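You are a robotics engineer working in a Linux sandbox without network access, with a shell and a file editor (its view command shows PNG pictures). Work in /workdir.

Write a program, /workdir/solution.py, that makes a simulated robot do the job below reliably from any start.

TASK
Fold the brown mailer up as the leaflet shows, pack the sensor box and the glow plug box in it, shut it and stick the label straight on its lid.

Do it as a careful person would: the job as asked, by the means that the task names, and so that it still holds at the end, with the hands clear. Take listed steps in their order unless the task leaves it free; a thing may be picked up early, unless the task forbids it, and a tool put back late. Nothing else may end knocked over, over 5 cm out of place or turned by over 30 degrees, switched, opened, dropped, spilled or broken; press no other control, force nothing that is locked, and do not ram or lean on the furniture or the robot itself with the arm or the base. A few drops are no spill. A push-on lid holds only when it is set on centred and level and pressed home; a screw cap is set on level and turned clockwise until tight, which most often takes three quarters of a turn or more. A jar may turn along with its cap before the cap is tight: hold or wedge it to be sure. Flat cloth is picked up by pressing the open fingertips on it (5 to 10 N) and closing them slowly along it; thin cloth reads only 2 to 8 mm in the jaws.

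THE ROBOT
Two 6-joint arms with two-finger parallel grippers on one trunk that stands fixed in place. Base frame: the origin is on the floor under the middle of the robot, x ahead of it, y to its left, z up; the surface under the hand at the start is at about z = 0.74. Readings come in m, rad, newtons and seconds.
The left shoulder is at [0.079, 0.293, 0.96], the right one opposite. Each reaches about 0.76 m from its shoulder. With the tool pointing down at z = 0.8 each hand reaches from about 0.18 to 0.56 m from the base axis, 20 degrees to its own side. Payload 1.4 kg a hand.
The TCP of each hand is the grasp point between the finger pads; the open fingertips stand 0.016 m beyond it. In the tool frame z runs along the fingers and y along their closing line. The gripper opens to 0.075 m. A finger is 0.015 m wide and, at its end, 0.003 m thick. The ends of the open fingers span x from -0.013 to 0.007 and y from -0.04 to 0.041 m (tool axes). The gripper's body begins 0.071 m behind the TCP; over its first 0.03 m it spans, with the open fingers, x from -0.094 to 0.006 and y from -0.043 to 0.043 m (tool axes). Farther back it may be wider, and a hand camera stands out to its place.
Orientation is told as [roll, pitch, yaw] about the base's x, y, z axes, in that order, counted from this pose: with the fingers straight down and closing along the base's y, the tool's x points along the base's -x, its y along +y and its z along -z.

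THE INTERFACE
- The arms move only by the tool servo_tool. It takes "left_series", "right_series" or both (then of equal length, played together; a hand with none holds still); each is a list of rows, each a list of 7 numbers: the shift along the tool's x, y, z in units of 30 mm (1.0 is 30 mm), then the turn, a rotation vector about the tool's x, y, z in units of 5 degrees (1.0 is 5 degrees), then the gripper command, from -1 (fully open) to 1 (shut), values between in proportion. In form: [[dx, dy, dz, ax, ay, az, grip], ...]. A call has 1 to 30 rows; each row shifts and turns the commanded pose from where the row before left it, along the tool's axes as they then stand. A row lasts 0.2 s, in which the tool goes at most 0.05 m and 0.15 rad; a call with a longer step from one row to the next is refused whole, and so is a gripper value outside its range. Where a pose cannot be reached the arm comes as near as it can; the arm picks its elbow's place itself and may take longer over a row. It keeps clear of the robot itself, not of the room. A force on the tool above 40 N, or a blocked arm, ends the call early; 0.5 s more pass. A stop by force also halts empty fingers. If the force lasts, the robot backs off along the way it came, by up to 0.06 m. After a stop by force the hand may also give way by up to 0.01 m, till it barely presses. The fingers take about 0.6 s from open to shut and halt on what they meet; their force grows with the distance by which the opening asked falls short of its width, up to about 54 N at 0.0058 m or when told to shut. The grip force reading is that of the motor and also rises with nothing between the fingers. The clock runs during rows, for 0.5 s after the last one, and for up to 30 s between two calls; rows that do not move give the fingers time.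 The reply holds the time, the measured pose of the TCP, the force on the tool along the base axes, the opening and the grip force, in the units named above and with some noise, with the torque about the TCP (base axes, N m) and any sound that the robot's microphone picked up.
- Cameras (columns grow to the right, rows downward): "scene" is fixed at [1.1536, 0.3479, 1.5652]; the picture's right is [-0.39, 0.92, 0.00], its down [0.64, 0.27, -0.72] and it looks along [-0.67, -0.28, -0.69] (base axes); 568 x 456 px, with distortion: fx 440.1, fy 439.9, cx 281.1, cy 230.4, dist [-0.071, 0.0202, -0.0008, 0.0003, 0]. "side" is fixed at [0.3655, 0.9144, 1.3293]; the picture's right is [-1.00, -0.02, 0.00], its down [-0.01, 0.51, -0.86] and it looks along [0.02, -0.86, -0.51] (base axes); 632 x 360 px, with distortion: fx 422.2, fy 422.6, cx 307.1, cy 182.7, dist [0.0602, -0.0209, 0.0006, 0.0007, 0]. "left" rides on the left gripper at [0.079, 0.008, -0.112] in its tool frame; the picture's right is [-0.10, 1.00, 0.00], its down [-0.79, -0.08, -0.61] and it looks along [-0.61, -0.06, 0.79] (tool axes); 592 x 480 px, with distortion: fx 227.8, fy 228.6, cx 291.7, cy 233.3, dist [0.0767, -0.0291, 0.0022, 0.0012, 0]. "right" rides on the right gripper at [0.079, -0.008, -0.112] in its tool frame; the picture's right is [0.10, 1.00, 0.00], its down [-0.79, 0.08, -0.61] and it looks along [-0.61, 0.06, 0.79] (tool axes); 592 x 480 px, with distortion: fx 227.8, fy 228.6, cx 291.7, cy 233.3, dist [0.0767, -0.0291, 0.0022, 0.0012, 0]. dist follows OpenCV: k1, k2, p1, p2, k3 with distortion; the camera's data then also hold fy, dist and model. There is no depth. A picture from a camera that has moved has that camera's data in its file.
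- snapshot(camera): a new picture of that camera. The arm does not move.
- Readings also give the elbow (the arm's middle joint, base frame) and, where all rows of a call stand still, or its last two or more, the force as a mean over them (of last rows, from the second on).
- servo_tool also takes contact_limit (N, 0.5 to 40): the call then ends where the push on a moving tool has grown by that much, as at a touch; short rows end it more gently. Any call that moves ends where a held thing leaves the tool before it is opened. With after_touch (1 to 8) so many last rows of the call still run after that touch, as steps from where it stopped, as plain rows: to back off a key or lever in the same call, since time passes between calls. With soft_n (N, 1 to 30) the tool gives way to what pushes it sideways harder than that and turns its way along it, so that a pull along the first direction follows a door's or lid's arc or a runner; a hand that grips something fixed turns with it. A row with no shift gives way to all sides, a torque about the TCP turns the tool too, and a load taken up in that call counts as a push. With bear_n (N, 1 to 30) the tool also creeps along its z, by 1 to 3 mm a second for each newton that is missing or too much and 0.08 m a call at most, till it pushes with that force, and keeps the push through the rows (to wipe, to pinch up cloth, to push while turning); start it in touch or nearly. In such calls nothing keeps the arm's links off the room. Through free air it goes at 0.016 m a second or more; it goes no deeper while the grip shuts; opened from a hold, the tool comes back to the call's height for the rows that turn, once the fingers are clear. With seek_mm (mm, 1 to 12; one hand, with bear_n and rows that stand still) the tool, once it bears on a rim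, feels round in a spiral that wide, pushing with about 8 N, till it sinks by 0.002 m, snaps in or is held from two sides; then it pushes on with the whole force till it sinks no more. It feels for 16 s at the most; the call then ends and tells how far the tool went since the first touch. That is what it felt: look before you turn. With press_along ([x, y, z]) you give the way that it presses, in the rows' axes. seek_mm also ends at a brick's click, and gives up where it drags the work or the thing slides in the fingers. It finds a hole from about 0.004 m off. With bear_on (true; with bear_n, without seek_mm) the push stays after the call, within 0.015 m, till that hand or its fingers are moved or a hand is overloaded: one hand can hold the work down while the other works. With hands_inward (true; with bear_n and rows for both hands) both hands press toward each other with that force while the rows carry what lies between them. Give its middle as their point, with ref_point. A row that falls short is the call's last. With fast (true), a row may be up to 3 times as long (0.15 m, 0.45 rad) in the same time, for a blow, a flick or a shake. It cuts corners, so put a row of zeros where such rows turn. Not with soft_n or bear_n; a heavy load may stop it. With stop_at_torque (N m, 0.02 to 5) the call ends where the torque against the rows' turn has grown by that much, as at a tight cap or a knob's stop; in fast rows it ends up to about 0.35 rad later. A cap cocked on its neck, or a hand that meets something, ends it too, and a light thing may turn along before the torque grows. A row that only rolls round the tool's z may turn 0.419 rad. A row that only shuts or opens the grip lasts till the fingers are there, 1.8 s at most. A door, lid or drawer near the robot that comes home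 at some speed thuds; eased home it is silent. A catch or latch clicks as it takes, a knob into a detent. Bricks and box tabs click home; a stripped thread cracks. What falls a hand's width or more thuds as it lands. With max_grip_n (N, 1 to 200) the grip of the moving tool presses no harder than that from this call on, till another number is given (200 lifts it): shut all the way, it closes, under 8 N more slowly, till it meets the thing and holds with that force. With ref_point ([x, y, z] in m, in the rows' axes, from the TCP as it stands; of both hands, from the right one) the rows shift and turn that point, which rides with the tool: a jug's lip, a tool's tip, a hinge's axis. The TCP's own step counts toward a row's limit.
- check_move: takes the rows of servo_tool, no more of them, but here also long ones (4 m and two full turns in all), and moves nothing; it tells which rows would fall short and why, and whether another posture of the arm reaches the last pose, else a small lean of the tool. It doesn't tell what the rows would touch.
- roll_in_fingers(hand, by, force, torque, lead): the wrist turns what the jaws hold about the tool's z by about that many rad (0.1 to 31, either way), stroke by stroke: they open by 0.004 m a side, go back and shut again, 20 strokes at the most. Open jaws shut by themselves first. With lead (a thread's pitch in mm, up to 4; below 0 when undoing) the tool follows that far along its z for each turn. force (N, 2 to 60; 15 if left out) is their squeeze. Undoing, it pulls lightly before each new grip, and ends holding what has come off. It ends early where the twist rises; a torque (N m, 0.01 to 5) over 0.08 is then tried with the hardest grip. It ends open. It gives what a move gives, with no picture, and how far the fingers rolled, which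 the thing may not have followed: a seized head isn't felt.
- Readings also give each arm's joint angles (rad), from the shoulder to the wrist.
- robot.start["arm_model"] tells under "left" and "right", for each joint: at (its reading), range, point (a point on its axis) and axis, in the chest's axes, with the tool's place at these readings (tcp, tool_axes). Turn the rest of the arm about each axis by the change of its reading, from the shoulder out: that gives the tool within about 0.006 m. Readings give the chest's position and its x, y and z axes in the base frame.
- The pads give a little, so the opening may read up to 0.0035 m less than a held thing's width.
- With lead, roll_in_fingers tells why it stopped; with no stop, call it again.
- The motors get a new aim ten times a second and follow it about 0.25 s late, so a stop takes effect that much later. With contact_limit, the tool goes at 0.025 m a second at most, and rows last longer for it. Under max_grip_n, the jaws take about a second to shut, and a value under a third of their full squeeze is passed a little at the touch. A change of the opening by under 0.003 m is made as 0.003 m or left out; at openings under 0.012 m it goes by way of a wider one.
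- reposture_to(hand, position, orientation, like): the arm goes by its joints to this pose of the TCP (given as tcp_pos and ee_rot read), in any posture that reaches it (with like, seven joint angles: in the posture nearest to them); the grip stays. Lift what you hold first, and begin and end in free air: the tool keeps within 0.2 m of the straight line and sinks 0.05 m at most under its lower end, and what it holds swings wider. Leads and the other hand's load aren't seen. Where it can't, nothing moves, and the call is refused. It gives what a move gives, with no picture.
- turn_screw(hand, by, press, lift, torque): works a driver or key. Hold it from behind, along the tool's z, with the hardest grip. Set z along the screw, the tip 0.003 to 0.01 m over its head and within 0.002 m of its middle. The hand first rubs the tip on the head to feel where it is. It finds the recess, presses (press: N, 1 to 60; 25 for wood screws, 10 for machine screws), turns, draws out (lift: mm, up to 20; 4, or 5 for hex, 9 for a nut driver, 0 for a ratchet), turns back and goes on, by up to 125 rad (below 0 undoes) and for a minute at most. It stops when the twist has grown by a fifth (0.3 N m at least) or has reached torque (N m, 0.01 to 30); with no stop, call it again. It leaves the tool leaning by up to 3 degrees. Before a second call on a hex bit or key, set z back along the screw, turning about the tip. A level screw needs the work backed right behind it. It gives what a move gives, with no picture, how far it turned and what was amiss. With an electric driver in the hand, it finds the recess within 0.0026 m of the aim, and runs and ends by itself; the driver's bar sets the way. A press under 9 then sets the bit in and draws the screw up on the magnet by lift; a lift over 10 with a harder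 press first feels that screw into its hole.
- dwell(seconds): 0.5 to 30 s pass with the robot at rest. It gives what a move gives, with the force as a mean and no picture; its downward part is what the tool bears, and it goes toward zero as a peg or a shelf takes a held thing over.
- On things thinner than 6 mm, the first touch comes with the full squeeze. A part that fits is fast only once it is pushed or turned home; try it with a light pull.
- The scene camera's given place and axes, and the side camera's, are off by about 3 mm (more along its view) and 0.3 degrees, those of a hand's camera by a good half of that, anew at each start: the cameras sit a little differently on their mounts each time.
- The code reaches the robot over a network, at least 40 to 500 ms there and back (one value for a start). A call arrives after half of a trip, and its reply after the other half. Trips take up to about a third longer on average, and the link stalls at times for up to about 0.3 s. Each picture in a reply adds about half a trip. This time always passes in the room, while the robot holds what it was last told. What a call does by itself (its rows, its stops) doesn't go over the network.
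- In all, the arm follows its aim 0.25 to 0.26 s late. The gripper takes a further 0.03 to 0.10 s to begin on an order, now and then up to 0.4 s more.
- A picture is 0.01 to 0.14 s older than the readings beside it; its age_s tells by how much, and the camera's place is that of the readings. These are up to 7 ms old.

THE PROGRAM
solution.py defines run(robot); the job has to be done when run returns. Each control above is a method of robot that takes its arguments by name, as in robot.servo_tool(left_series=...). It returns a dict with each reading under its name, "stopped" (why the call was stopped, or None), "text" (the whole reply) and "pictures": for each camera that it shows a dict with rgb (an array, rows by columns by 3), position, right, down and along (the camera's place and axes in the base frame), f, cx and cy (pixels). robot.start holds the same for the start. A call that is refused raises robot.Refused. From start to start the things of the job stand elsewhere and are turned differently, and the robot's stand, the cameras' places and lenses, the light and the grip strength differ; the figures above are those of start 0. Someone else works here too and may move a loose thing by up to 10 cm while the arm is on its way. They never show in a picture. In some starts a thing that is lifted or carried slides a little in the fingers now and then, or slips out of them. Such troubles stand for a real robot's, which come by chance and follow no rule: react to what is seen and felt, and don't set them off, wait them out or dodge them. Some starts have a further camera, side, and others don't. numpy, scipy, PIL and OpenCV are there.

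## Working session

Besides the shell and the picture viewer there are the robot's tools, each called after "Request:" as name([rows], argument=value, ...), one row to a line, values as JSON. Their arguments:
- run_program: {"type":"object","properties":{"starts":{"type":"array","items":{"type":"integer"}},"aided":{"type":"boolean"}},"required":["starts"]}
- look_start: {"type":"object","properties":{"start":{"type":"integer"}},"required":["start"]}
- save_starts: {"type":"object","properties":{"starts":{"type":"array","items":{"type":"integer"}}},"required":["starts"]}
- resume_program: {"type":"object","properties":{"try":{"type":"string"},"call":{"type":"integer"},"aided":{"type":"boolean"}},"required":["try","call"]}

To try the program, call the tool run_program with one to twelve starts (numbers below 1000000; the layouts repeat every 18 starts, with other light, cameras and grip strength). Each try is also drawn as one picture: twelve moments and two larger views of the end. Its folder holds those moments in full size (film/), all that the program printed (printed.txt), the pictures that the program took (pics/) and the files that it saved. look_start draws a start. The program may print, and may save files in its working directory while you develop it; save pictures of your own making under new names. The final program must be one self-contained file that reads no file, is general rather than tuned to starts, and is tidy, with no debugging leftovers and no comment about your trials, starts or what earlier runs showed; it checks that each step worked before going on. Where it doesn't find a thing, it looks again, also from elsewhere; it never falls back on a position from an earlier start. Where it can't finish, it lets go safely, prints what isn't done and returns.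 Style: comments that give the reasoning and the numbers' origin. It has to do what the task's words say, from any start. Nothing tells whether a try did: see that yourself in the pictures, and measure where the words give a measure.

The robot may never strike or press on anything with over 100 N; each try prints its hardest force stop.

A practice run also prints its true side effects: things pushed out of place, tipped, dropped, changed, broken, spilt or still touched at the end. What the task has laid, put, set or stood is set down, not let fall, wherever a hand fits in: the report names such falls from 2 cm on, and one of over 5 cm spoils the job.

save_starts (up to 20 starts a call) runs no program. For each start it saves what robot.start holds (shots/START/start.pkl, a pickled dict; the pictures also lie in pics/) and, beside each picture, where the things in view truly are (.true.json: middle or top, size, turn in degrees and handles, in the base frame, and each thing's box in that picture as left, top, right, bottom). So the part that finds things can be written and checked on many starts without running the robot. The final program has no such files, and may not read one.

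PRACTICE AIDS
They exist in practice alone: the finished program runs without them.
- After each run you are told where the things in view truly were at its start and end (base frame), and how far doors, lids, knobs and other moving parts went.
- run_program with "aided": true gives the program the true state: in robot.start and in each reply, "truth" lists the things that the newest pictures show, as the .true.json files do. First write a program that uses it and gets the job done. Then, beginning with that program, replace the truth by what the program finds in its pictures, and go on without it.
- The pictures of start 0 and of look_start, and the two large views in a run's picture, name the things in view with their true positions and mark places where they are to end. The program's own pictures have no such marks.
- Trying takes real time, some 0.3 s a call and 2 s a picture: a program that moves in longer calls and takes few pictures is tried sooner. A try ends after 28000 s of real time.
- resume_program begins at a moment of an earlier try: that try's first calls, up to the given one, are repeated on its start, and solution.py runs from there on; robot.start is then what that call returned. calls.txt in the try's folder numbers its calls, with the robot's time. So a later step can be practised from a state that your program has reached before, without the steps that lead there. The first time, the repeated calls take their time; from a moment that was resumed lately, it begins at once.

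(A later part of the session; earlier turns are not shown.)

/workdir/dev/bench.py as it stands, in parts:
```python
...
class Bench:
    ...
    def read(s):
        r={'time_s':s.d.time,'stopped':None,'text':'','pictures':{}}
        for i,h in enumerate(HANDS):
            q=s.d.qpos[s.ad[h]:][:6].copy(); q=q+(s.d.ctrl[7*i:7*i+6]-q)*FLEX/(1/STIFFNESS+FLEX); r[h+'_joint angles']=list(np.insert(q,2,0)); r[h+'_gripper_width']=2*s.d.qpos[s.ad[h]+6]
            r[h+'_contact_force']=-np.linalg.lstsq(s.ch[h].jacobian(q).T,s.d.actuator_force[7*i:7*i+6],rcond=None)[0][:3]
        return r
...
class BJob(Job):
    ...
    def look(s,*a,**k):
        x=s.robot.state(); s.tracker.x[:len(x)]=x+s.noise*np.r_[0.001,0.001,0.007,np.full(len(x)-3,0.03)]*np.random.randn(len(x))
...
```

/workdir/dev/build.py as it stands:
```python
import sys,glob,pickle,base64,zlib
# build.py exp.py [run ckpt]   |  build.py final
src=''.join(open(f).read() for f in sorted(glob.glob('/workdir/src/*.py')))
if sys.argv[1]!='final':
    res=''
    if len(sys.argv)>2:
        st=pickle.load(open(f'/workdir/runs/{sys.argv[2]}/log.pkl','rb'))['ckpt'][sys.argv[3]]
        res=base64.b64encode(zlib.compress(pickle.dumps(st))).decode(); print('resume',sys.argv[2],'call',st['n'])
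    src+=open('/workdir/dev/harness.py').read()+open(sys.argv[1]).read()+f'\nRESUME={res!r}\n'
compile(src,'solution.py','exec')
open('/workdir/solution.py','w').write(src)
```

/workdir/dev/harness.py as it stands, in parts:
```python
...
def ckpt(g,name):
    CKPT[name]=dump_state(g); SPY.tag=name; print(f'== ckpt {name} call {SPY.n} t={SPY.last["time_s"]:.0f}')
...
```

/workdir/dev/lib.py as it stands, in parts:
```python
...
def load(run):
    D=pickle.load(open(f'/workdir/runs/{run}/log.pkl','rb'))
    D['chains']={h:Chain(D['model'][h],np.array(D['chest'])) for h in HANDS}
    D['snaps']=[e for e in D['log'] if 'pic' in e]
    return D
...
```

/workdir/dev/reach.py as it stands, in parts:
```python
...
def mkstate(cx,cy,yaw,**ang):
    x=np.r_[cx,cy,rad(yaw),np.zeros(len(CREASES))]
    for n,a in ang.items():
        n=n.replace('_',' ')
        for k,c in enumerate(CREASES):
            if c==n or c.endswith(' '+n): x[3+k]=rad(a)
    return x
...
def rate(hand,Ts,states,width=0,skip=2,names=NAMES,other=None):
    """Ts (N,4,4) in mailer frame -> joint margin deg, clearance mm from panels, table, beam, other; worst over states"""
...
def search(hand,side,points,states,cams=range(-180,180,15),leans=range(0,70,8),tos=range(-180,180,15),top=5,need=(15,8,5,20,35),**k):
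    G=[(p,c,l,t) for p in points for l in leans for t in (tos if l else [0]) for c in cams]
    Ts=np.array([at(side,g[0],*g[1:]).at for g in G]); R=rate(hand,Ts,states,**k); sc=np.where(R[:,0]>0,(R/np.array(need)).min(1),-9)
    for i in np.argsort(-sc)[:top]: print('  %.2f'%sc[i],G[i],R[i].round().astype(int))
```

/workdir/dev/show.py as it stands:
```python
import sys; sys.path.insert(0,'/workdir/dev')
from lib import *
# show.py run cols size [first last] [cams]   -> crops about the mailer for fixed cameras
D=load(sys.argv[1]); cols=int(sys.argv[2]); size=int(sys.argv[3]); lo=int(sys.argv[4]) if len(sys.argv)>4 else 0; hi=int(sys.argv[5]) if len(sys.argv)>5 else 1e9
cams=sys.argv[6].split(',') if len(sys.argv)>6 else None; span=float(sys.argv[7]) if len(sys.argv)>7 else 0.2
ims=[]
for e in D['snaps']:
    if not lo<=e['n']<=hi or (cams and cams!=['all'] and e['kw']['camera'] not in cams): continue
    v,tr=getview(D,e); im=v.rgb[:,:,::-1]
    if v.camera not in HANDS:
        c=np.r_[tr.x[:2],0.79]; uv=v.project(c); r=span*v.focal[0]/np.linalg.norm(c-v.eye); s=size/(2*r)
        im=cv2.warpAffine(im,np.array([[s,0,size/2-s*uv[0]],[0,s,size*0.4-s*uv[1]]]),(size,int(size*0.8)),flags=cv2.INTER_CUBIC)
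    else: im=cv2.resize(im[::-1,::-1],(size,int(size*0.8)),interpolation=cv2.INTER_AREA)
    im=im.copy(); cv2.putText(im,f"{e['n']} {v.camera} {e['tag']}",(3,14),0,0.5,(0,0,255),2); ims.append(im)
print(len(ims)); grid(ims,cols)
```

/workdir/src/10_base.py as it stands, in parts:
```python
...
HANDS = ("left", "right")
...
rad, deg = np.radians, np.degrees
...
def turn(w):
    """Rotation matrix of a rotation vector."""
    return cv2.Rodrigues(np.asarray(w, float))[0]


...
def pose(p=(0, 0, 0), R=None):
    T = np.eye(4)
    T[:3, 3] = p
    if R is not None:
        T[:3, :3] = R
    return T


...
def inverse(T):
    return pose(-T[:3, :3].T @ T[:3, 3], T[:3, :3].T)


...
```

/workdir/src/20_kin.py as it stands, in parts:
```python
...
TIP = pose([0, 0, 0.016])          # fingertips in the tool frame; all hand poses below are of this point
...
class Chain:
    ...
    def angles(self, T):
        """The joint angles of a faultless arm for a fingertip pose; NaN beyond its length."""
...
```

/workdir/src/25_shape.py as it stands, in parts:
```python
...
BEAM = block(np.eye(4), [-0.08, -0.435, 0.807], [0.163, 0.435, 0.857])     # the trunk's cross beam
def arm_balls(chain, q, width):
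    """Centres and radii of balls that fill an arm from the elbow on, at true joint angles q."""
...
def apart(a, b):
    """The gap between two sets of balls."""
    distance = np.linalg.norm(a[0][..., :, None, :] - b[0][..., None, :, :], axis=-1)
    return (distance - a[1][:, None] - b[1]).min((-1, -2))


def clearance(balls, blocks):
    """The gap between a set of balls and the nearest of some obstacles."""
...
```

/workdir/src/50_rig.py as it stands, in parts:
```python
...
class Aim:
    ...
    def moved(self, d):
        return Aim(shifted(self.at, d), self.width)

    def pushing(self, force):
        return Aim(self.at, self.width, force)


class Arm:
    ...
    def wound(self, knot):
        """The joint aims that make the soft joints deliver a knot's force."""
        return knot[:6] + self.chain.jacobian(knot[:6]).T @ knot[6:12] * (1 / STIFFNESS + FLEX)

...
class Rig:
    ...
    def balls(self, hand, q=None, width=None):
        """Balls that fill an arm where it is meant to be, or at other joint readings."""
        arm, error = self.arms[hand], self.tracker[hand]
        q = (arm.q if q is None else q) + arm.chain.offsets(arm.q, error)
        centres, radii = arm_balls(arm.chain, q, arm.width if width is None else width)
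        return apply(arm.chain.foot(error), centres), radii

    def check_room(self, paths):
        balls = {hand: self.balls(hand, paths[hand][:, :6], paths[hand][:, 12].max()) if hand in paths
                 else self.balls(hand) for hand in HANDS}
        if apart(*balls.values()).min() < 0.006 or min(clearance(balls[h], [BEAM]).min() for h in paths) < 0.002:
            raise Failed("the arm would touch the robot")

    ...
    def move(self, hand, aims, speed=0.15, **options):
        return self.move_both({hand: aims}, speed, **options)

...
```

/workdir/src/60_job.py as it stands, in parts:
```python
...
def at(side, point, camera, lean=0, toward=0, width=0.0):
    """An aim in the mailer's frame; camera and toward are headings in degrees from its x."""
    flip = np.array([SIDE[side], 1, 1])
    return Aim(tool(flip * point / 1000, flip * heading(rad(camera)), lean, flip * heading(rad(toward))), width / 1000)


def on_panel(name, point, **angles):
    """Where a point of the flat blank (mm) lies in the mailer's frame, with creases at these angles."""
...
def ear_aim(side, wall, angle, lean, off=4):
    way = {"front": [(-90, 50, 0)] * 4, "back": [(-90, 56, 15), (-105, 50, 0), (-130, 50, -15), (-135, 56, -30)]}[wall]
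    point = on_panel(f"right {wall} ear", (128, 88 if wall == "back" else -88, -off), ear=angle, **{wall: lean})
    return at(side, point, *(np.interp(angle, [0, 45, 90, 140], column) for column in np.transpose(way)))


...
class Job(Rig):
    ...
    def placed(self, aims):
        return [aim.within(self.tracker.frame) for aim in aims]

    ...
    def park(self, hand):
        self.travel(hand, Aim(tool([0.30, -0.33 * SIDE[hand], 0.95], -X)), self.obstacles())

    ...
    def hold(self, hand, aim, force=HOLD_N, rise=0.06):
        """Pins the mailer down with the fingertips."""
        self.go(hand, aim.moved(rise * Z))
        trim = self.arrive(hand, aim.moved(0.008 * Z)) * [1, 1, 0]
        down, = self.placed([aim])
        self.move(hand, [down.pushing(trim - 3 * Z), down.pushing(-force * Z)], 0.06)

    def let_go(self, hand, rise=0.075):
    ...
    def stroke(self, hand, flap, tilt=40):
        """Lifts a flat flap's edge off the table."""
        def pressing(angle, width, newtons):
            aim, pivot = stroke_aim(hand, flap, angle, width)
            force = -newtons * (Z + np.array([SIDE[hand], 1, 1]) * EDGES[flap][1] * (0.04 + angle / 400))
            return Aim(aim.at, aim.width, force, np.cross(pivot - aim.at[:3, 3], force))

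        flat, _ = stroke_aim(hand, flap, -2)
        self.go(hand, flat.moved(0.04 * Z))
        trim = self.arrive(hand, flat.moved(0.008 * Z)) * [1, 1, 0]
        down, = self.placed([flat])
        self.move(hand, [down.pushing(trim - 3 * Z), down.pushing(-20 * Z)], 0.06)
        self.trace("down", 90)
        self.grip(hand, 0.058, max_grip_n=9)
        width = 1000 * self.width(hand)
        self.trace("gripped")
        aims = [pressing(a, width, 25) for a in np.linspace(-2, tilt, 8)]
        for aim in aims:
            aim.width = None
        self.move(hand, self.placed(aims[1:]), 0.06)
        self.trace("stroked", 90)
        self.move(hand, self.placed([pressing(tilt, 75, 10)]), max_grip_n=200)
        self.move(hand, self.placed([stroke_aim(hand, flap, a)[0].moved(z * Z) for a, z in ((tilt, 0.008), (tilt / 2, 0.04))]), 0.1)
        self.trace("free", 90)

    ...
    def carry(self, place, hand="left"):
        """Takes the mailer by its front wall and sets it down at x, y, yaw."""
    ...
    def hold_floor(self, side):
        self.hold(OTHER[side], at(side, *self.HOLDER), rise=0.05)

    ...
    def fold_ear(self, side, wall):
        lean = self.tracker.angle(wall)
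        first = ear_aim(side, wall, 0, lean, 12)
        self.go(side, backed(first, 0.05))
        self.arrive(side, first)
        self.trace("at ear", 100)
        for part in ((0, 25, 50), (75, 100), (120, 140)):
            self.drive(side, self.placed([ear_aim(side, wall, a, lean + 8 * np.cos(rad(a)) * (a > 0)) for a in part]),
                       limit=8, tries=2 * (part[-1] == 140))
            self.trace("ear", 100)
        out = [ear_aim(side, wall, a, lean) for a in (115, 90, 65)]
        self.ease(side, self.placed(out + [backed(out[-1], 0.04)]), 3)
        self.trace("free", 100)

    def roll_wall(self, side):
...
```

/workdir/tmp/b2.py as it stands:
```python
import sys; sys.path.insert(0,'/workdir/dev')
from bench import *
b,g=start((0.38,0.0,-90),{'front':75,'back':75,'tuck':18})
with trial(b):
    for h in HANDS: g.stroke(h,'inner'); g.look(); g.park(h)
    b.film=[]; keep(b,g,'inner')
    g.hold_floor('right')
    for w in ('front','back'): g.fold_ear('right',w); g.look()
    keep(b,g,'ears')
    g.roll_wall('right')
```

Request:
resume_program(try="024_start1", call=79, aided=true)

```text
start 1: the program ran to its end; ended at 229 s after 128 calls; force stops 0; side effects: po mailer left side is still touched; po mailer left roll is still touched; po mailer left inner is still touched; picture: runs/025_start1/film.png
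truly, at the start (base frame, m): brown mailer middle [0.471, 0.086, 0.741], turned -44.0 degrees; sensor box middle [0.391, 0.435, 0.75], turned 142.0 degrees; brown mailer inside top [0.473, 0.089, 0.743], turned -44.0 degrees; glow plug box middle [0.525, 0.424, 0.749], turned 44.0 degrees; label middle [0.477, -0.326, 0.815], turned -94.0 degrees; brown mailer front wall middle [0.41, 0.024, 0.741], turned to 0.0 degrees (shut 90.0, open 0.0); brown mailer left front ear middle [0.329, 0.103, 0.741], turned to -0.0 degrees (shut 90.0, open 0.0); brown mailer left inner wall middle [0.326, 0.225, 0.741], turned to 0.0 degrees (shut 90.0, open 0.0); brown mailer left wall top middle [0.353, 0.2, 0.741], turned to 0.0 degrees (shut 90.0, open 0.0); brown mailer left outer wall middle [0.379, 0.174, 0.741], turned to -0.0 degrees (shut 90.0, open 0.0); brown mailer left back ear middle [0.448, 0.227, 0.741], turned to 0.0 degrees (shut 90.0, open 0.0); brown mailer right front ear middle [0.493, -0.055, 0.741], turned to -0.0 degrees (shut 90.0, open 0.0); brown mailer left lid wing middle [0.514, 0.285, 0.741], turned to 0.0 degrees (shut 90.0, open 0.0); brown mailer back wall middle [0.531, 0.149, 0.741], turned to -0.0 degrees (shut 90.0, open 0.0); brown mailer right outer wall middle [0.562, -0.002, 0.741], turned to -0.0 degrees (shut 90.0, open 0.0); brown mailer right wall top middle [0.589, -0.027, 0.741], turned to 0.0 degrees (shut 90.0, open 0.0)
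truly, at the end (base frame, m): brown mailer middle [0.378, 0.001, 0.742], turned -90.0 degrees; sensor box middle [0.391, 0.435, 0.75], turned 142.0 degrees; brown mailer inside top [0.382, 0.001, 0.743], turned -90.0 degrees; glow plug box middle [0.534, 0.41, 0.749], turned 46.0 degrees; label middle [0.477, -0.326, 0.815], turned -94.0 degrees; brown mailer left inner wall middle [0.378, 0.201, 0.743], turned to 1.7 degrees (shut 90.0, open 0.0); brown mailer left wall top middle [0.378, 0.165, 0.742], turned to 1.2 degrees (shut 90.0, open 0.0); brown mailer left outer wall middle [0.378, 0.128, 0.741], turned to -0.1 degrees (shut 90.0, open 0.0); brown mailer left front ear middle [0.315, 0.115, 0.772], turned to -1.4 degrees (shut 90.0, open 0.0); brown mailer left back ear middle [0.446, 0.115, 0.77], turned to -1.3 degrees (shut 90.0, open 0.0); brown mailer left lid wing middle [0.479, 0.108, 0.851], turned to 0.1 degrees (shut 90.0, open 0.0); brown mailer front wall middle [0.315, 0.001, 0.773], turned to 73.9 degrees (shut 90.0, open 0.0); brown mailer back wall middle [0.446, 0.001, 0.772], turned to 65.1 degrees (shut 90.0, open 0.0); brown mailer lid middle [0.479, 0.001, 0.851], turned to 4.3 degrees (shut 90.0, open 0.0); brown mailer right inner wall middle [0.378, -0.199, 0.742], turned to -0.3 degrees (shut 90.0, open 0.0); brown mailer right front ear middle [0.315, -0.112, 0.772], turned to -1.4 degrees (shut 90.0, open 0.0)
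truly, parts that move: brown mailer front wall turns from 90 (shut) to 0 (open) degrees: 0 at the start, 0 to 135.1 on the way, 73.9 at the end; brown mailer left front ear turns from 90 (shut) to 0 (open) degrees: -0 at the start, -1.4 to -0 on the way, -1.4 at the end; brown mailer left inner wall turns from 90 (shut) to 0 (open) degrees: 0 at the start, -0.2 to 1.7 on the way, 1.7 at the end; brown mailer left wall top turns from 90 (shut) to 0 (open) degrees: 0 at the start, -0.1 to 1.2 on the way, 1.2 at the end; brown mailer left outer wall turns from 90 (shut) to 0 (open) degrees: -0 at the start, -0.1 to 0.8 on the way, -0.1 at the end; brown mailer left back ear turns from 90 (shut) to 0 (open) degrees: 0 at the start, -2.2 to 0 on the way, -1.3 at the end; brown mailer right front ear turns from 90 (shut) to 0 (open) degrees: -0 at the start, -1.4 to -0 on the way, -1.4 at the end; brown mailer left lid wing turns from 90 (shut) to 0 (open) degrees: 0 at the start, 0 to 0.1 on the way, 0.1 at the end
rr [0.1 0.6] 0.5
== ckpt back call 139 t=158
[150 t=177] at edge  l off[-5.5 -0.8 -0.3] F[ 0. -0. -25.] w0 r off[1.6 2.8 -0.3] F[0.3 -3.  2.6] w0 | (411,62,-25) front=15 back=65 lid=4 tuck=19 RW=-2
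[153 t=178] front  l off[-5.5 -0.8 -0.3] F[ 0. -0. -25.] w0 r off[-1.5 -0.6 1.4] F[0.1 -3.8 3.3] w0 | (411,62,-25) front=16 back=65 lid=4 tuck=19 RW=-2
[157 t=181] front  l off[-5.5 -0.8 -0.3] F[ 0. -0. -25.] w0 r off[-0.8 -4.3 -4.3] F[-0.1 0.7 1.4] w0 | (411,62,-25) front=41 back=65 lid=4 tuck=19 RW=-2
[162 t=184] front  l off[-5.5 -0.8 -0.3] F[ 0. -0. -25.] w0 r off[4.2 7.2 11. ] F[0. 1.3 3.5] w0 | (411,62,-25) front=95 back=65 lid=4 tuck=19 RW=-2
[170 t=189] front  l off[-5.5 -0.8 -0.3] F[ 0. -0. -25.] w0 r off[0.2 2.6 3.4] F[0.3 -1.6 -2.5] w0 | (411,62,-25) front=135 back=65 lid=4 tuck=19 RW=-2
[173 t=194] free  | (411,62,-25) front=74 back=65 lid=4 tuck=19
[177 t=194] look 0.80 (411,62,-25) front=74 back=65 lid=4 tuck=19 err [ 0.9 -0.2] 0.6
== ckpt front call 177 t=194
[187 t=205] gripped  l off[0.1 0.5 -0.3] F[0.2 0.5 -1. ] w3 | (411,62,-25) front=74 back=65 lid=4 tuck=19
[189 t=208] carried  | (375,3,-90) front=67 back=65 lid=4 tuck=19 TILT 7 z 0.749
[198 t=212] look 0.68 (377,0,-90) front=74 back=65 lid=4 tuck=19 err [ 0.5 -0. ] -0.4
== ckpt turned call 198 t=212
[205 t=222] down  l off[-1.6 -12.7 -5.3] F[ 0.  0. -20.] w74 | (377,0,-90) front=74 back=65 lid=4 tuck=19
[206 t=228] gripped  l off[-3.2 -13.9 -6. ] F[ 0.  0. -20.] w72
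   [207] !!  left hand out of reach, approached as far as the arm can: row 3 (row 3: the arm would meet the robot's body; short by 0.006 m and 0.052 rad)
Traceback (most recent call last):
  File "solution.py", line 825, in move
    return self.move_both({hand: aims}, speed, **options)
           ~~~~~~~~~~~~~~^^^^^^^^^^^^^^^^^^^^^^^^^^^^^^^^
  File "solution.py", line 828, in move_both
    return self.play({hand: self.plan(hand, aims, speed) for hand, aims in ways.items()}, **options)
           ~~~~~~~~~^^^^^^^^^^^^^^^^^^^^^^^^^^^^^^^^^^^^^^^^^^^^^^^^^^^^^^^^^^^^^^^^^^^^^^^^^^^^^^^^
  File "solution.py", line 815, in play
    self.reading = self.robot.servo_tool(**series, **options)
                   ~~~~~~~~~~~~~~~~~~~~~^^^^^^^^^^^^^^^^^^^^^
  File "solution.py", line 1201, in call
    if STRICT and any('out of reach' in k for k in r): s.log.append(e); raise RuntimeError('short')
                                                                        ^^^^^^^^^^^^^^^^^^^^^^^^^^^
RuntimeError: short
== ckpt end call 207 t=229
```

```bash
cd /workdir && head -c 3000 runs/025_start1/printed.txt | head -16; python3 dev/show.py 025_start1 4 400 80 210 side 0.24
```

```text
[89 t=124] at corner  l off[2.2 -3.  4.3] F[-0.7 1.4 -1. ] w0 r off[-4.5 -3.6 -2.2] F[ 0.  0. -25.] w0 | (416,65,-26) front=15 tuck=19
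[92 t=126] back  l off[4.2 3.3 5.7] F[0.3 1. -3.2] w0 r off[-4.5 -3.6 -2.2] F[ 0.  0. -25.] w0 | (416,65,-26) front=15 tuck=20
[98 t=130] back  l off[-3.9 5.1 -1.2] F[-0.1 1.6 3.2] w0 r off[-4.6 -3.3 -1.8] F[ 0.  0. -25.] w0 | (416,65,-26) front=15 back=8 lid=6 tuck=21
[103 t=133] back  l off[2.7 2.1 1. ] F[0.2 -3.3 0.6] w0 r off[-4.6 -3.3 -1.8] F[ 0.  0. -25.] w0 | (416,65,-26) front=15 back=17 lid=18 tuck=20
[110 t=138] back  l off[-2.1 -0.9 0.2] F[-1.2 -0.3 1.9] w0 r off[-5.6 -2.7 -1.3] F[ 0.  0. -25.] w0 | (416,65,-26) front=15 back=47 lid=15 tuck=20
[118 t=144] back  l off[-0.1 0.8 0.5] F[-0.8 -1.1 1.1] w0 r off[-4.7 -3. -1.3] F[ 0.  0. -25.] w0 | (416,65,-26) front=15 back=71 lid=11 tuck=20
[122 t=146] back  l off[0.5 -0.3 1.9] F[-0.6 -0.7 0.7] w0 r off[-4.7 -3. -1.3] F[ 0.  0. -25.] w0 | (416,65,-26) front=15 back=90 lid=8 tuck=20
[126 t=149] back  l off[-2.3 -4.5 2.8] F[-0.2 -0.9 -0.2] w0 r off[-4.7 -3. -1.3] F[ 0.  0. -25.] w0 | (416,65,-26) front=15 back=117 lid=6 tuck=20
[132 t=153] back  l off[0.5 1.3 2.2] F[1.9 -2.4 -4.9] w0 r off[-4.7 -3. -1.3] F[ 0.  0. -25.] w0 | (416,65,-26) front=15 back=136 lid=2 tuck=20 LBE=-2 RW=-2
[135 t=158] free  | (411,62,-25) front=15 back=65 lid=4 tuck=19 RW=-2
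[139 t=158] look 0.66 (411,62,-25) front=15 back=65 lid=4 tuck=19 RW=-2 err [0.1 0.6] 0.5
== ckpt back call 139 t=158
[150 t=177] at edge  l off[-5.5 -0.8 -0.3] F[ 0. -0. -25.] w0 r off[1.6 2.8 -0.3] F[0.3 -3.  2.6] w0 | (411,62,-25) front=15 back=65 lid=4 tuck=19 RW=-2
[153 t=178] front  l off[-5.5 -0.8 -0.3] F[ 0. -0. -25.] w0 r off[-1.5 -0.6 1.4] F[0.1 -3.8 3.3] w0 | (411,62,-25) front=16 back=65 lid=4 tuck=19 RW=-2
[157 t=181] front  l off[-5.5 -0.8 -0.3] F[ 0. -0. -25.] w0 r off[-0.8 -4.3 -4.3] F[-0.1 0.7 1.4] w0 | (411,62,-25) front=41 back=65 lid=4 tuck=19 RW=-2
[162 t=184] front  l off[-5.5 -0.8 -0.3] F[ 0. -0. -25.] w0 r off[4.2 7.2 11. ] F[0. 1.3 3.5] w0 | (411,62,-25) front=95 back=65 lid=4 tuck=19 RW=-2
22
```

View /workdir/tmp/a.png

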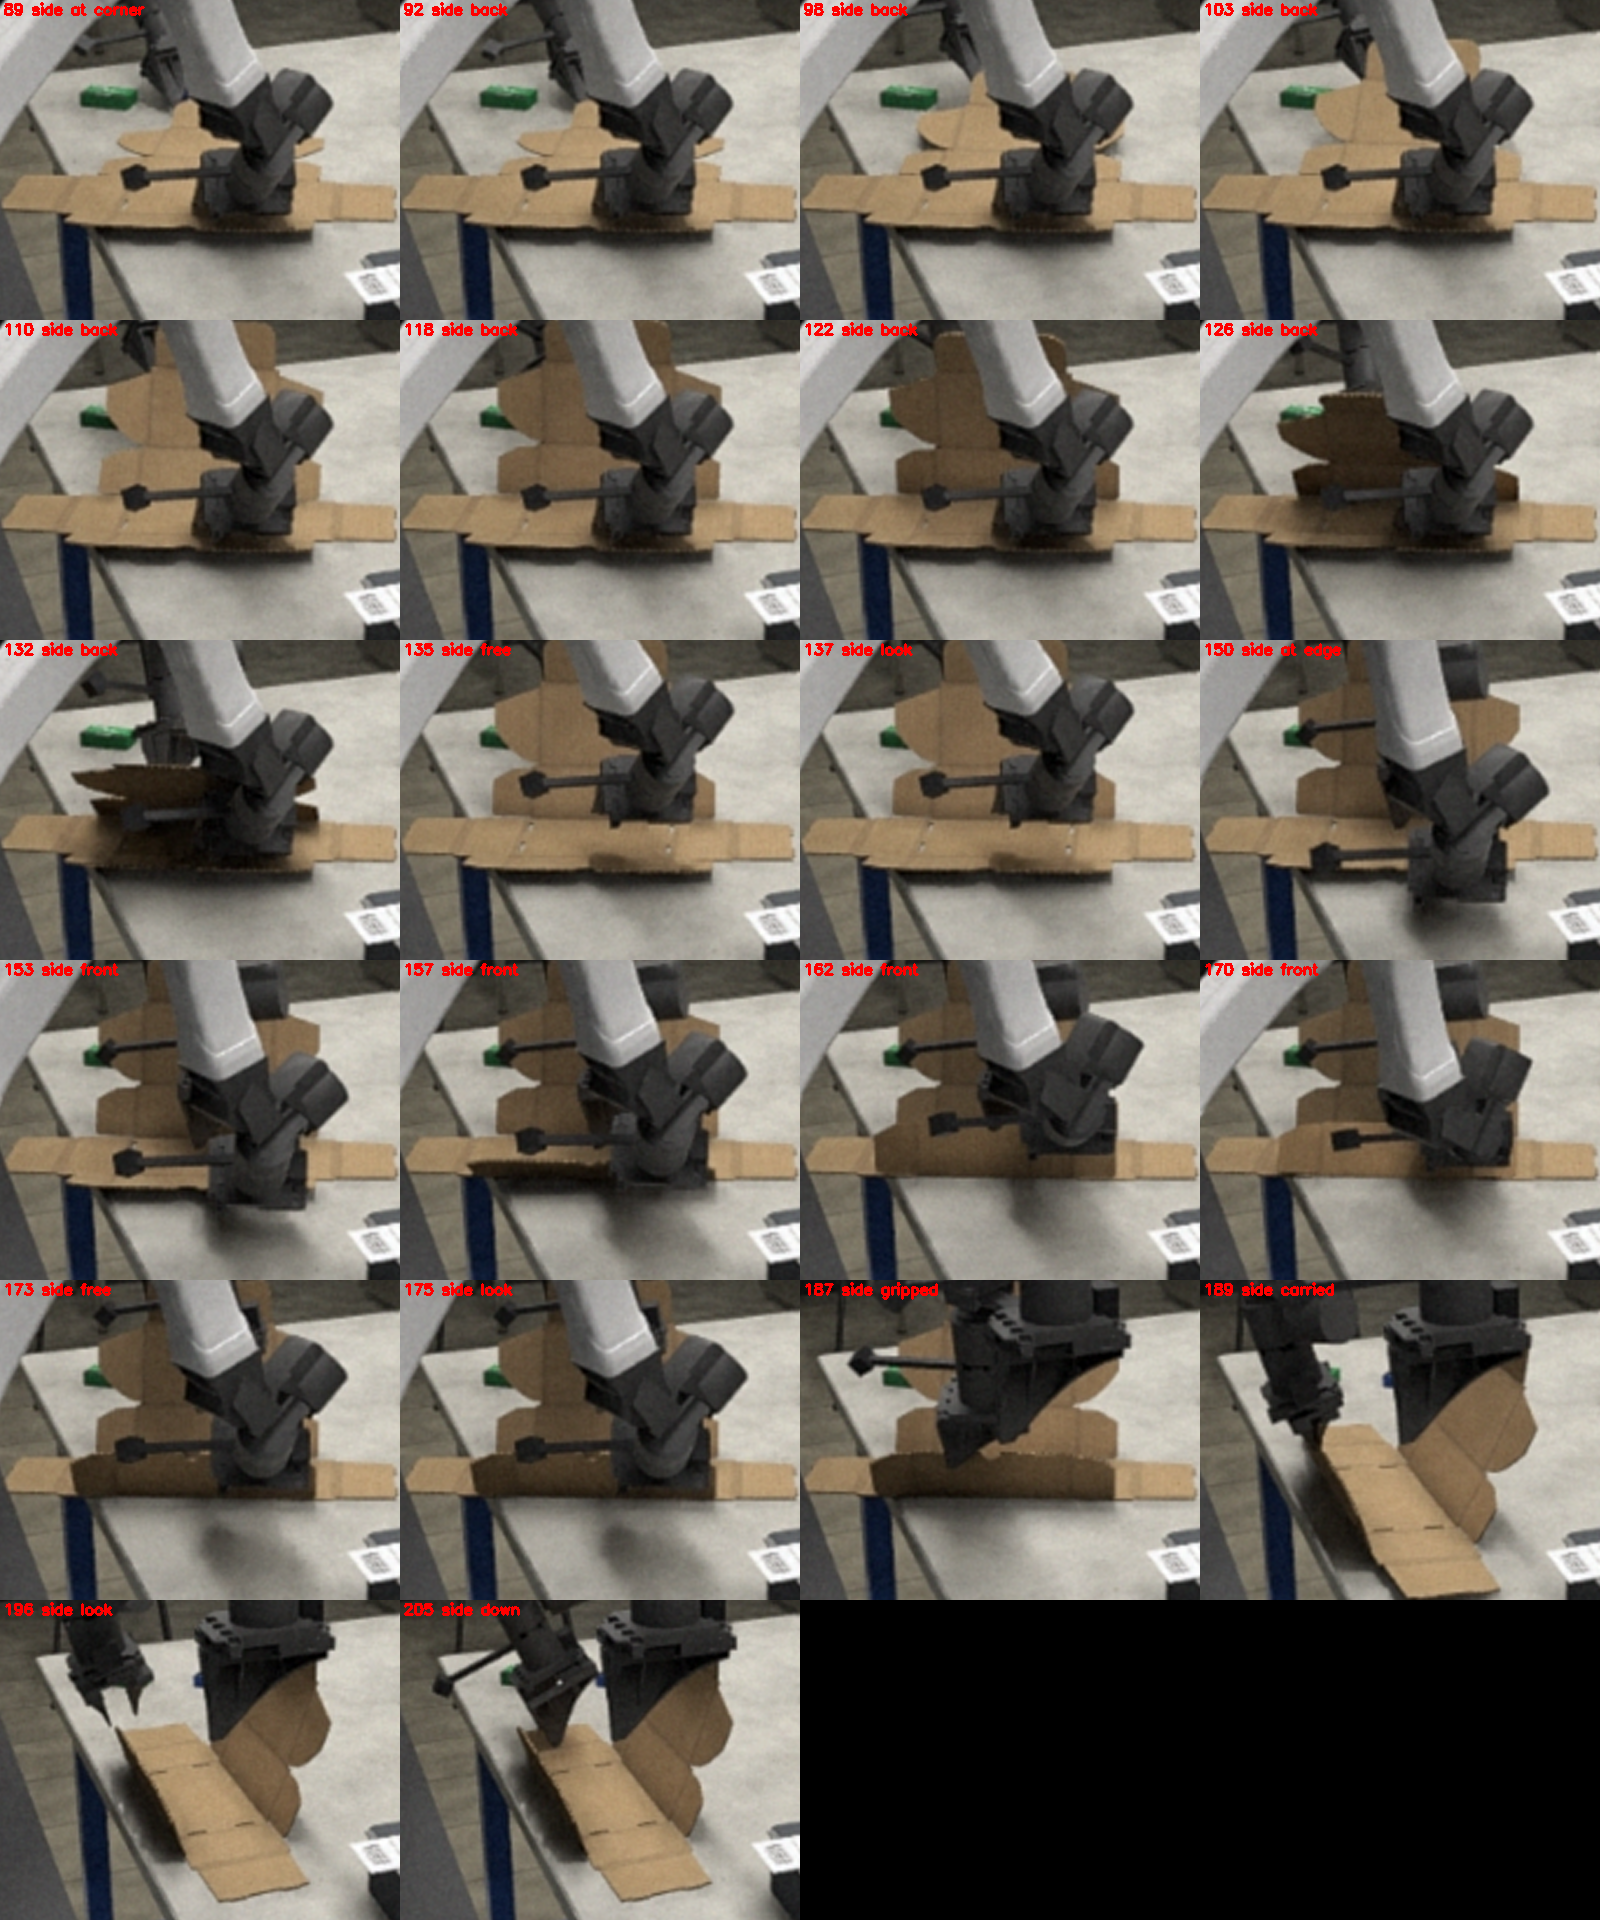

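```bash
cd /workdir && cat > tmp/t1.py <<'E'
import sys; sys.path.insert(0,'/workdir/dev')
from lib import *
D=load('025_start1'); ch=D['chains']['left']
a=D['ckpt']['turned']['arms']['left']['aim']
for e in D['log']:
    if e['n']>198 and 'left_series' in e['kw']:
        for i,r in enumerate(e['kw']['left_series']):
            r=np.array(r); a=a@inverse(TIP)@pose(r[:3]*0.03,turn(r[3:6]*rad(5)))@TIP
            if e['n']>=206 and i<6 or e['n']==207:
                q=ch.angles(a); C,R=arm_balls(ch,q,0.075); back,lo,hi=BEAM; o=np.maximum(lo-C,C-hi); d=np.linalg.norm(np.maximum(o,0),axis=1)-R; k=d.argmin()
                print(e['n'],i+1,'tip',a[:3,3]*1000,'q',deg(q).round(),'beam %.0f'%(d[k]*1000),k,len(R),C[k]*1000)
E
python3 tmp/t1.py | head -20
```

```text
206 1 tip [288.85 225.34 704.87] q [ 18.  28. 141.   4.  95.  21.] beam 1 46 60 [183.23 215.06 825.83]
207 1 tip [288.71 227.94 706.58] q [ 20.  28. 140.   6.  98.  21.] beam 3 46 60 [184.52 213.62 828.36]
207 2 tip [282.75 232.32 706.56] q [ 21.  29. 139.   9. 100.  21.] beam -1 46 60 [180.77 213.87 829.65]
207 3 tip [277.31 236.35 706.87] q [ 23.  29. 138.  11. 103.  21.] beam -5 46 60 [177.38 213.99 831.  ]
207 4 tip [281.57 231.04 708.48] q [ 24.  30. 137.  12. 104.  22.] beam -2 46 60 [180.07 207.13 831.03]
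207 5 tip [286.22 225.21 709.72] q [ 26.  30. 135.  13. 105.  23.] beam 1 46 60 [183.01 199.83 830.53]
207 6 tip [291.24 218.61 710.51] q [ 28.  31. 134.  14. 107.  24.] beam 4 46 60 [186.19 191.86 829.41]
207 7 tip [296.45 211.6  710.9 ] q [ 29.  32. 132.  15. 108.  25.] beam 8 46 60 [189.51 183.48 827.79]
207 8 tip [301.83 203.93 710.8 ] q [ 31.  33. 130.  16. 109.  26.] beam 11 46 60 [192.95 174.47 825.56]
207 9 tip [307.22 196.   710.31] q [ 33.  35. 128.  17. 111.  28.] beam 14 46 60 [196.43 165.13 822.84]
207 10 tip [312.59 187.61 709.3 ] q [ 34.  36. 125.  19. 112.  29.] beam 18 46 60 [199.94 155.24 819.53]
207 11 tip [317.84 179.17 707.89] q [ 35.  38. 123.  20. 113.  31.] beam 21 46 60 [203.39 145.13 815.75]
207 12 tip [322.93 170.51 705.95] q [ 37.  39. 121.  21. 114.  32.] beam 25 46 60 [206.79 134.6  811.35]
207 13 tip [327.79 162.03 703.63] q [ 38.  41. 118.  22. 116.  34.] beam 28 46 60 [210.07 123.98 806.5 ]
207 14 tip [332.41 153.6  700.78] q [ 39.  43. 115.  24. 117.  36.] beam 32 46 60 [213.23 113.11 801.01]
207 15 tip [336.71 145.62 697.58] q [ 41.  45. 112.  25. 118.  38.] beam 36 46 60 [216.23 102.33 795.03]
```

```bash
cd /workdir && python3 - <<'E'
s=open('src/50_rig.py').read()
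s=s.replace('''        if apart(*balls.values()).min() < 0.006 or min(clearance(balls[h], [BEAM]).min() for h in paths) < 0.002:
''','''        # The robot itself judges the poses that it is given, which lie up to 9 cm beyond a pressing hand.
        given = [arm_balls(self.chains[hand], np.array([self.arms[hand].wound(knot) for knot in path]), path[:, 12].max())
                 for hand, path in paths.items()]
        if apart(*balls.values()).min() < 0.006 or min(clearance(b, [BEAM]).min() for b in [*balls.values(), *given]) < 0.002:
''')
open('src/50_rig.py','w').write(s)
s=open('src/60_job.py').read()
s=s.replace('''        down, = self.placed([aim])
        self.move(hand, [down.pushing(trim - 3 * Z), down.pushing(-force * Z)], 0.06)
''','''        self.press(hand, aim, trim, force)

    def press(self, hand, aim, trim, force):
        """Down by position first: force alone would bend the soft wrist and slide the tips."""
        down, = self.placed([aim])
        self.move(hand, [down.moved(-0.006 * Z).pushing(trim), down.pushing(-force * Z)], 0.06)
''')
s=s.replace('''        down, = self.placed([flat])
        self.move(hand, [down.pushing(trim - 3 * Z), down.pushing(-20 * Z)], 0.06)
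''','''        self.press(hand, flat, trim, 20)
''')
open('src/60_job.py','w').write(s)
E
cat > dev/e7.py <<'E'
def experiment(g):
    g.film=()
    g.carry(np.array([0.405,0.0,rad(-90)])); g.look('scene','left'); ckpt(g,'turned'); g.park('left'); g.film=('side',)
    for h in HANDS: g.stroke(h,'inner'); g.look('scene',h); g.park(h)
    ckpt(g,'inner'); g.film=('scene',)
    g.hold_floor('right')
    for w in ('front','back'): g.fold_ear('right',w); g.look('scene','right')
    ckpt(g,'ears'); g.film=('scene','right')
    g.roll_wall('right'); ckpt(g,'rolled')
E
sed -i 's/start((0.38,0.0,-90),{.front.:75,.back.:75/start((0.405,0.0,-90),{"front":74,"back":65/' tmp/b2.py; python3 tmp/b2.py | cut -c1-170 | grep -v "^roll"; python3 dev/build.py dev/e7.py 025_start1 turned
```

```text
down      t=6 (405,-0,-90) up -0 tilt 0 front=74 back=64 tuck=18 | table/La:10 L_outer/Lb:4 L_top/Lb:3 
gripped   t=7 (405,2,-90) up -0 tilt 0 front=74 back=64 tuck=18 | table/La:5 L_outer/Lb:7 L_top/Lb:8 L_inner/La:9 
stroked   t=10 (405,1,-90) up -0 tilt 0 front=74 back=64 tuck=18 LI=43 | L_top/Lb:2 L_inner/La:19 L_inner/Lb:15 
free      t=14 (405,-2,-90) up -0 tilt 0 front=74 back=64 tuck=18 LI=16 |  
down      t=21 (405,-2,-90) up -0 tilt 0 front=74 back=64 tuck=18 LI=16 | table/Rb:10 R_outer/Ra:6 
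gripped   t=22 (405,-3,-90) up -0 tilt 0 front=74 back=64 tuck=18 LI=16 | table/Rb:4 R_outer/Ra:6 R_top/Ra:9 R_inner/Rb:8 
stroked   t=26 (405,-2,-90) up -0 tilt 0 front=74 back=64 tuck=18 LI=16 RI=42 | R_top/Ra:2 R_inner/Ra:15 R_inner/Rb:19 
free      t=29 (405,-0,-90) up -0 tilt 0 front=74 back=64 tuck=18 LI=16 RI=16 |  
at ear    t=45 (405,0,-90) up -0 tilt 0 front=75 back=64 tuck=18 LI=16 RFE=4 RI=16 | floor/La:14 floor/Lb:14 R_front_ear/Ra:6 
ear       t=49 (405,0,-90) up -0 tilt 0 front=80 back=64 tuck=18 LI=16 RFE=42 RI=16 | floor/La:13 floor/Lb:13 R_front_ear/Ra:2 
ear       t=51 (405,0,-90) up -0 tilt 0 front=78 back=64 tuck=18 LI=16 RFE=88 RI=16 | floor/La:13 floor/Lb:13 R_front_ear/Rb:3 
ear       t=54 (405,0,-90) up -0 tilt 0 front=64 back=64 tuck=18 LI=16 RFE=134 RI=16 | floor/La:13 floor/Lb:13 R_front_ear/Ra:1 R_front_ear/Rb:3 
free      t=56 (405,0,-90) up -0 tilt 0 front=74 back=64 tuck=18 LI=16 RFE=75 RI=16 | floor/La:13 floor/Lb:13 
3s calls 36
resume 025_start1 call 198Traceback (most recent call last):
  File "/workdir/src/60_job.py", line 82, in go
    self.reach(hand, aim.within(self.tracker.frame))
    ~~~~~~~~~~^^^^^^^^^^^^^^^^^^^^^^^^^^^^^^^^^^^^^^
  File "/workdir/src/60_job.py", line 87, in reach
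    self.travel(hand, aim, self.obstacles())
    ~~~~~~~~~~~^^^^^^^^^^^^^^^^^^^^^^^^^^^^^
  File "/workdir/src/50_rig.py", line 225, in travel
    raise Failed(f"the {hand} hand cannot reach where it has to go")
lib.Failed: the right hand cannot reach where it has to go
```

```bash
cd /workdir && cat > tmp/r1.py <<'E'
import sys; sys.path.insert(0,'/workdir/dev')
from reach import *
H=at('right',*Job.HOLDER)
for w in (62,76):
    for a,off in ((0,22),(0,5),(45,5),(90,5),(140,5)):
        k={'front':74,'back':w,'right_front_ear':76,'tuck':18,'right_inner':15,'right_back_ear':a}
        S=[mkstate(*p,**k) for p in ((0.405,0.0,-90),)]; p=tuple(int(v) for v in on_panel(f'right back ear',(128,88,-off),ear=a,back=w))
        print(w,a,p,[rate('right',at('right',p,*o).at[None],S,skip=2,other=H).round()[0].astype(int)[:3] for o in ((-90,56,15),(-105,56,0),(-120,58,0),(-135,56,-15))])
        search('right','right',[p],S,leans=range(16,74,6),tos=range(-90,91,10),top=2,skip=2,other=H,need=(20,6,10,30,40))
E
python3 tmp/r1.py
```

```text
62 0 (128, 90, 20) [array([-57, 999, 999]), array([32,  9,  8]), array([ 30,  10, -10]), array([35,  5, -6])]
  1.51 ((128, 90, 20), -60, 58, 0) [ 30   9  26 238 149]
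  1.51 ((128, 90, 20), -75, 58, 0) [ 30  10  22 230 149]
62 0 (128, 75, 28) [array([11,  4, 16]), array([32,  4, 16]), array([30,  5, -2]), array([35,  5,  2])]
  1.91 ((128, 75, 28), -75, 52, -70) [ 41  11  25 147  77]
  1.86 ((128, 75, 28), -90, 52, -70) [ 41  11  29 142  82]
62 45 (121, 50, 41) [array([21, 11, 29]), array([32, 11, 29]), array([30, 12, 11]), array([35,  8, 15])]
  1.80 ((121, 50, 41), 15, 64, -20) [ 36  11  18 155  98]
  1.79 ((121, 50, 41), -90, 70, -30) [ 36  11  28 138 118]
62 90 (96, 36, 49) [array([ 29, -17,  37]), array([33,  3, 37]), array([30, 13, 19]), array([37, 10, 23])]
  2.24 ((96, 36, 49), -90, 58, -30) [ 45  18  55 125  89]
  2.23 ((96, 36, 49), -75, 58, -30) [ 45  18  51 132  89]
62 140 (65, 44, 45) [array([ 32, -14,  33]), array([ 33, -15,  33]), array([ 31, -11,  15]), array([39,  5, 19])]
  1.74 ((65, 44, 45), -135, 64, -30) [ 38  11  19 139  70]
  1.74 ((65, 44, 45), -135, 58, -20) [ 41  11  20 164  70]
76 0 (128, 84, 28) [array([ 5, 17, 16]), array([32, 12, 16]), array([30, 13, -2]), array([35,  7,  2])]
  1.84 ((128, 84, 28), -165, 34, 10) [ 39  11  24 245 124]
  1.82 ((128, 84, 28), -150, 34, 10) [ 36  11  25 240 125]
76 0 (128, 68, 32) [array([14,  6, 20]), array([32,  4, 20]), array([30,  5,  2]), array([35,  4,  6])]
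  1.64 ((128, 68, 32), -105, 58, -80) [ 35  10  19 118  75]
  1.54 ((128, 68, 32), -105, 58, -70) [ 34   9  25 121  87]
76 45 (121, 40, 39) [array([25, 11, 27]), array([32, 12, 27]), array([30, 13,  9]), array([35,  4, 13])]
  1.82 ((121, 40, 39), -105, 52, 10) [ 36  13  24 204 116]
  1.81 ((121, 40, 39), -105, 52, 0) [ 36  11  33 181 116]
76 90 (96, 25, 43) [array([ 33, -10,  31]), array([33,  2, 31]), array([30, 12, 13]), array([37,  2, 17])]
  2.26 ((96, 25, 43), -120, 52, -30) [ 45  16  51 120  91]
  2.25 ((96, 25, 43), -135, 46, -20) [ 49  16  39 156  90]
76 140 (65, 33, 41) [array([ 32, -17,  29]), array([33, -7, 29]), array([ 31, -13,  11]), array([39,  5, 15])]
  1.72 ((65, 33, 41), -135, 58, -30) [ 43  12  25 133  69]
  1.57 ((65, 33, 41), -150, 46, -30) [ 33   9  34 164  64]
```

```bash
cd /workdir && sed -i 's/"back": \[(-90, 56, 15), (-105, 50, 0), (-130, 50, -15), (-135, 56, -30)\]/"back": [(-80, 55, 0), (-90, 55, -5), (-110, 55, -27), (-135, 58, -28)]/; s/first = ear_aim(side, wall, 0, lean, 12)/first = ear_aim(side, wall, 0, lean, 18)/' src/60_job.py && python3 tmp/b2.py | cut -c1-190 | tail -n +9; python3 dev/build.py dev/e7.py 025_start1 turned
```

```text
at ear    t=44 (405,-0,-90) up -0 tilt 0 front=74 back=64 tuck=18 LI=16 RI=16 | floor/La:13 floor/Lb:13 R_front_ear/Ra:1 
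ear       t=48 (405,-0,-90) up -0 tilt 0 front=79 back=64 tuck=18 LI=16 RFE=45 RI=16 | floor/La:13 floor/Lb:13 R_front_ear/Ra:2 
ear       t=50 (405,-0,-90) up -0 tilt 0 front=79 back=64 tuck=18 LI=16 RFE=90 RI=16 | floor/La:13 floor/Lb:13 R_front_ear/Rb:3 
ear       t=53 (405,0,-90) up -0 tilt 0 front=63 back=64 tuck=18 LI=16 RFE=134 RI=16 | floor/La:13 floor/Lb:13 R_front_ear/Ra:1 R_front_ear/Rb:3 
free      t=55 (405,0,-90) up -0 tilt 0 front=74 back=64 tuck=18 LI=16 RFE=75 RI=16 | floor/La:13 floor/Lb:13 
at ear    t=59 (405,0,-90) up -0 tilt 0 front=74 back=64 tuck=18 LI=16 RFE=75 RI=16 | floor/La:13 floor/Lb:13 
ear       t=64 (405,0,-90) up -0 tilt 0 front=74 back=71 tuck=18 LI=16 RFE=75 RBE=47 RI=16 | floor/La:13 floor/Lb:13 R_back_ear/Rb:2 
ear       t=68 (405,0,-90) up -0 tilt 0 front=74 back=67 tuck=18 LI=16 RFE=75 RBE=96 RI=16 | floor/La:13 floor/Lb:13 R_back_ear/Rb:3 
ear       t=71 (405,1,-90) up -0 tilt 0 front=74 back=57 tuck=18 LI=16 RFE=75 RBE=132 RI=16 | floor/La:13 floor/Lb:13 R_back_ear/Ra:1 R_back_ear/Rb:3 
free      t=74 (405,1,-90) up -0 tilt 0 front=74 back=64 tuck=18 LI=16 RFE=75 RBE=74 RI=16 | floor/La:13 floor/Lb:13 
roll      t=82 (405,1,-90) up -0 tilt 0 front=74 back=64 tuck=18 LI=16 RFE=75 RBE=74 RO=12 RT=10 RI=26 | floor/La:13 floor/Lb:13 R_inner/Ra:1 
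roll      t=88 (405,1,-90) up -0 tilt 0 front=73 back=64 tuck=18 LI=16 RFE=77 RBE=74 RO=61 RT=10 RI=23 | floor/La:13 floor/Lb:13 R_inner/Ra:2 
roll      t=90 (405,1,-90) up -0 tilt 0 front=73 back=62 tuck=18 LI=16 RFE=86 RBE=85 RO=83 RT=23 RI=32 | floor/La:13 floor/Lb:13 R_inner/Ra:2 
roll      t=92 (405,1,-90) up -0 tilt 0 front=73 back=63 tuck=18 LI=16 RFE=88 RBE=87 RO=86 RT=35 RI=38 | floor/La:13 floor/Lb:13 R_outer/Rb:2 R_inner/Ra:2 
roll      t=94 (405,1,-90) up -0 tilt 0 front=73 back=63 tuck=18 LI=16 RFE=88 RBE=88 RO=88 RT=52 RI=42 | floor/La:13 floor/Lb:13 R_outer/Rb:1 R_inner/Ra:2 
roll      t=97 (405,1,-90) up -0 tilt 0 front=73 back=63 tuck=18 LI=16 RFE=88 RBE=87 RO=87 RT=65 RI=54 | floor/La:13 floor/Lb:13 R_outer/Rb:2 R_inner/Ra:3 
roll      t=98 (405,1,-90) up -0 tilt 0 front=74 back=63 tuck=18 LI=16 RFE=88 RBE=88 RO=87 RT=64 RI=74 | floor/La:13 floor/Lb:13 R_outer/Rb:2 R_inner/Ra:4 
roll      t=99 (405,2,-90) up -0 tilt 0 front=74 back=63 tuck=18 LI=16 RFE=88 RBE=88 RO=89 RT=59 RI=106 | floor/La:13 floor/Lb:13 R_outer/Rb:8 R_inner/Ra:7 
pinch     t=100 (405,2,-90) up -0 tilt 0 front=75 back=62 tuck=18 LI=16 RFE=90 RBE=90 RO=90 RT=50 RI=130 | R_outer/Rb:51 R_inner/Ra:56 
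free      t=102 (405,2,-90) up -0 tilt 0 front=74 back=64 tuck=18 LI=16 RFE=75 RBE=74 RO=47 RT=31 RI=73 | floor/La:13 floor/Lb:13 
7s calls 81
resume 025_start1 call 198
```

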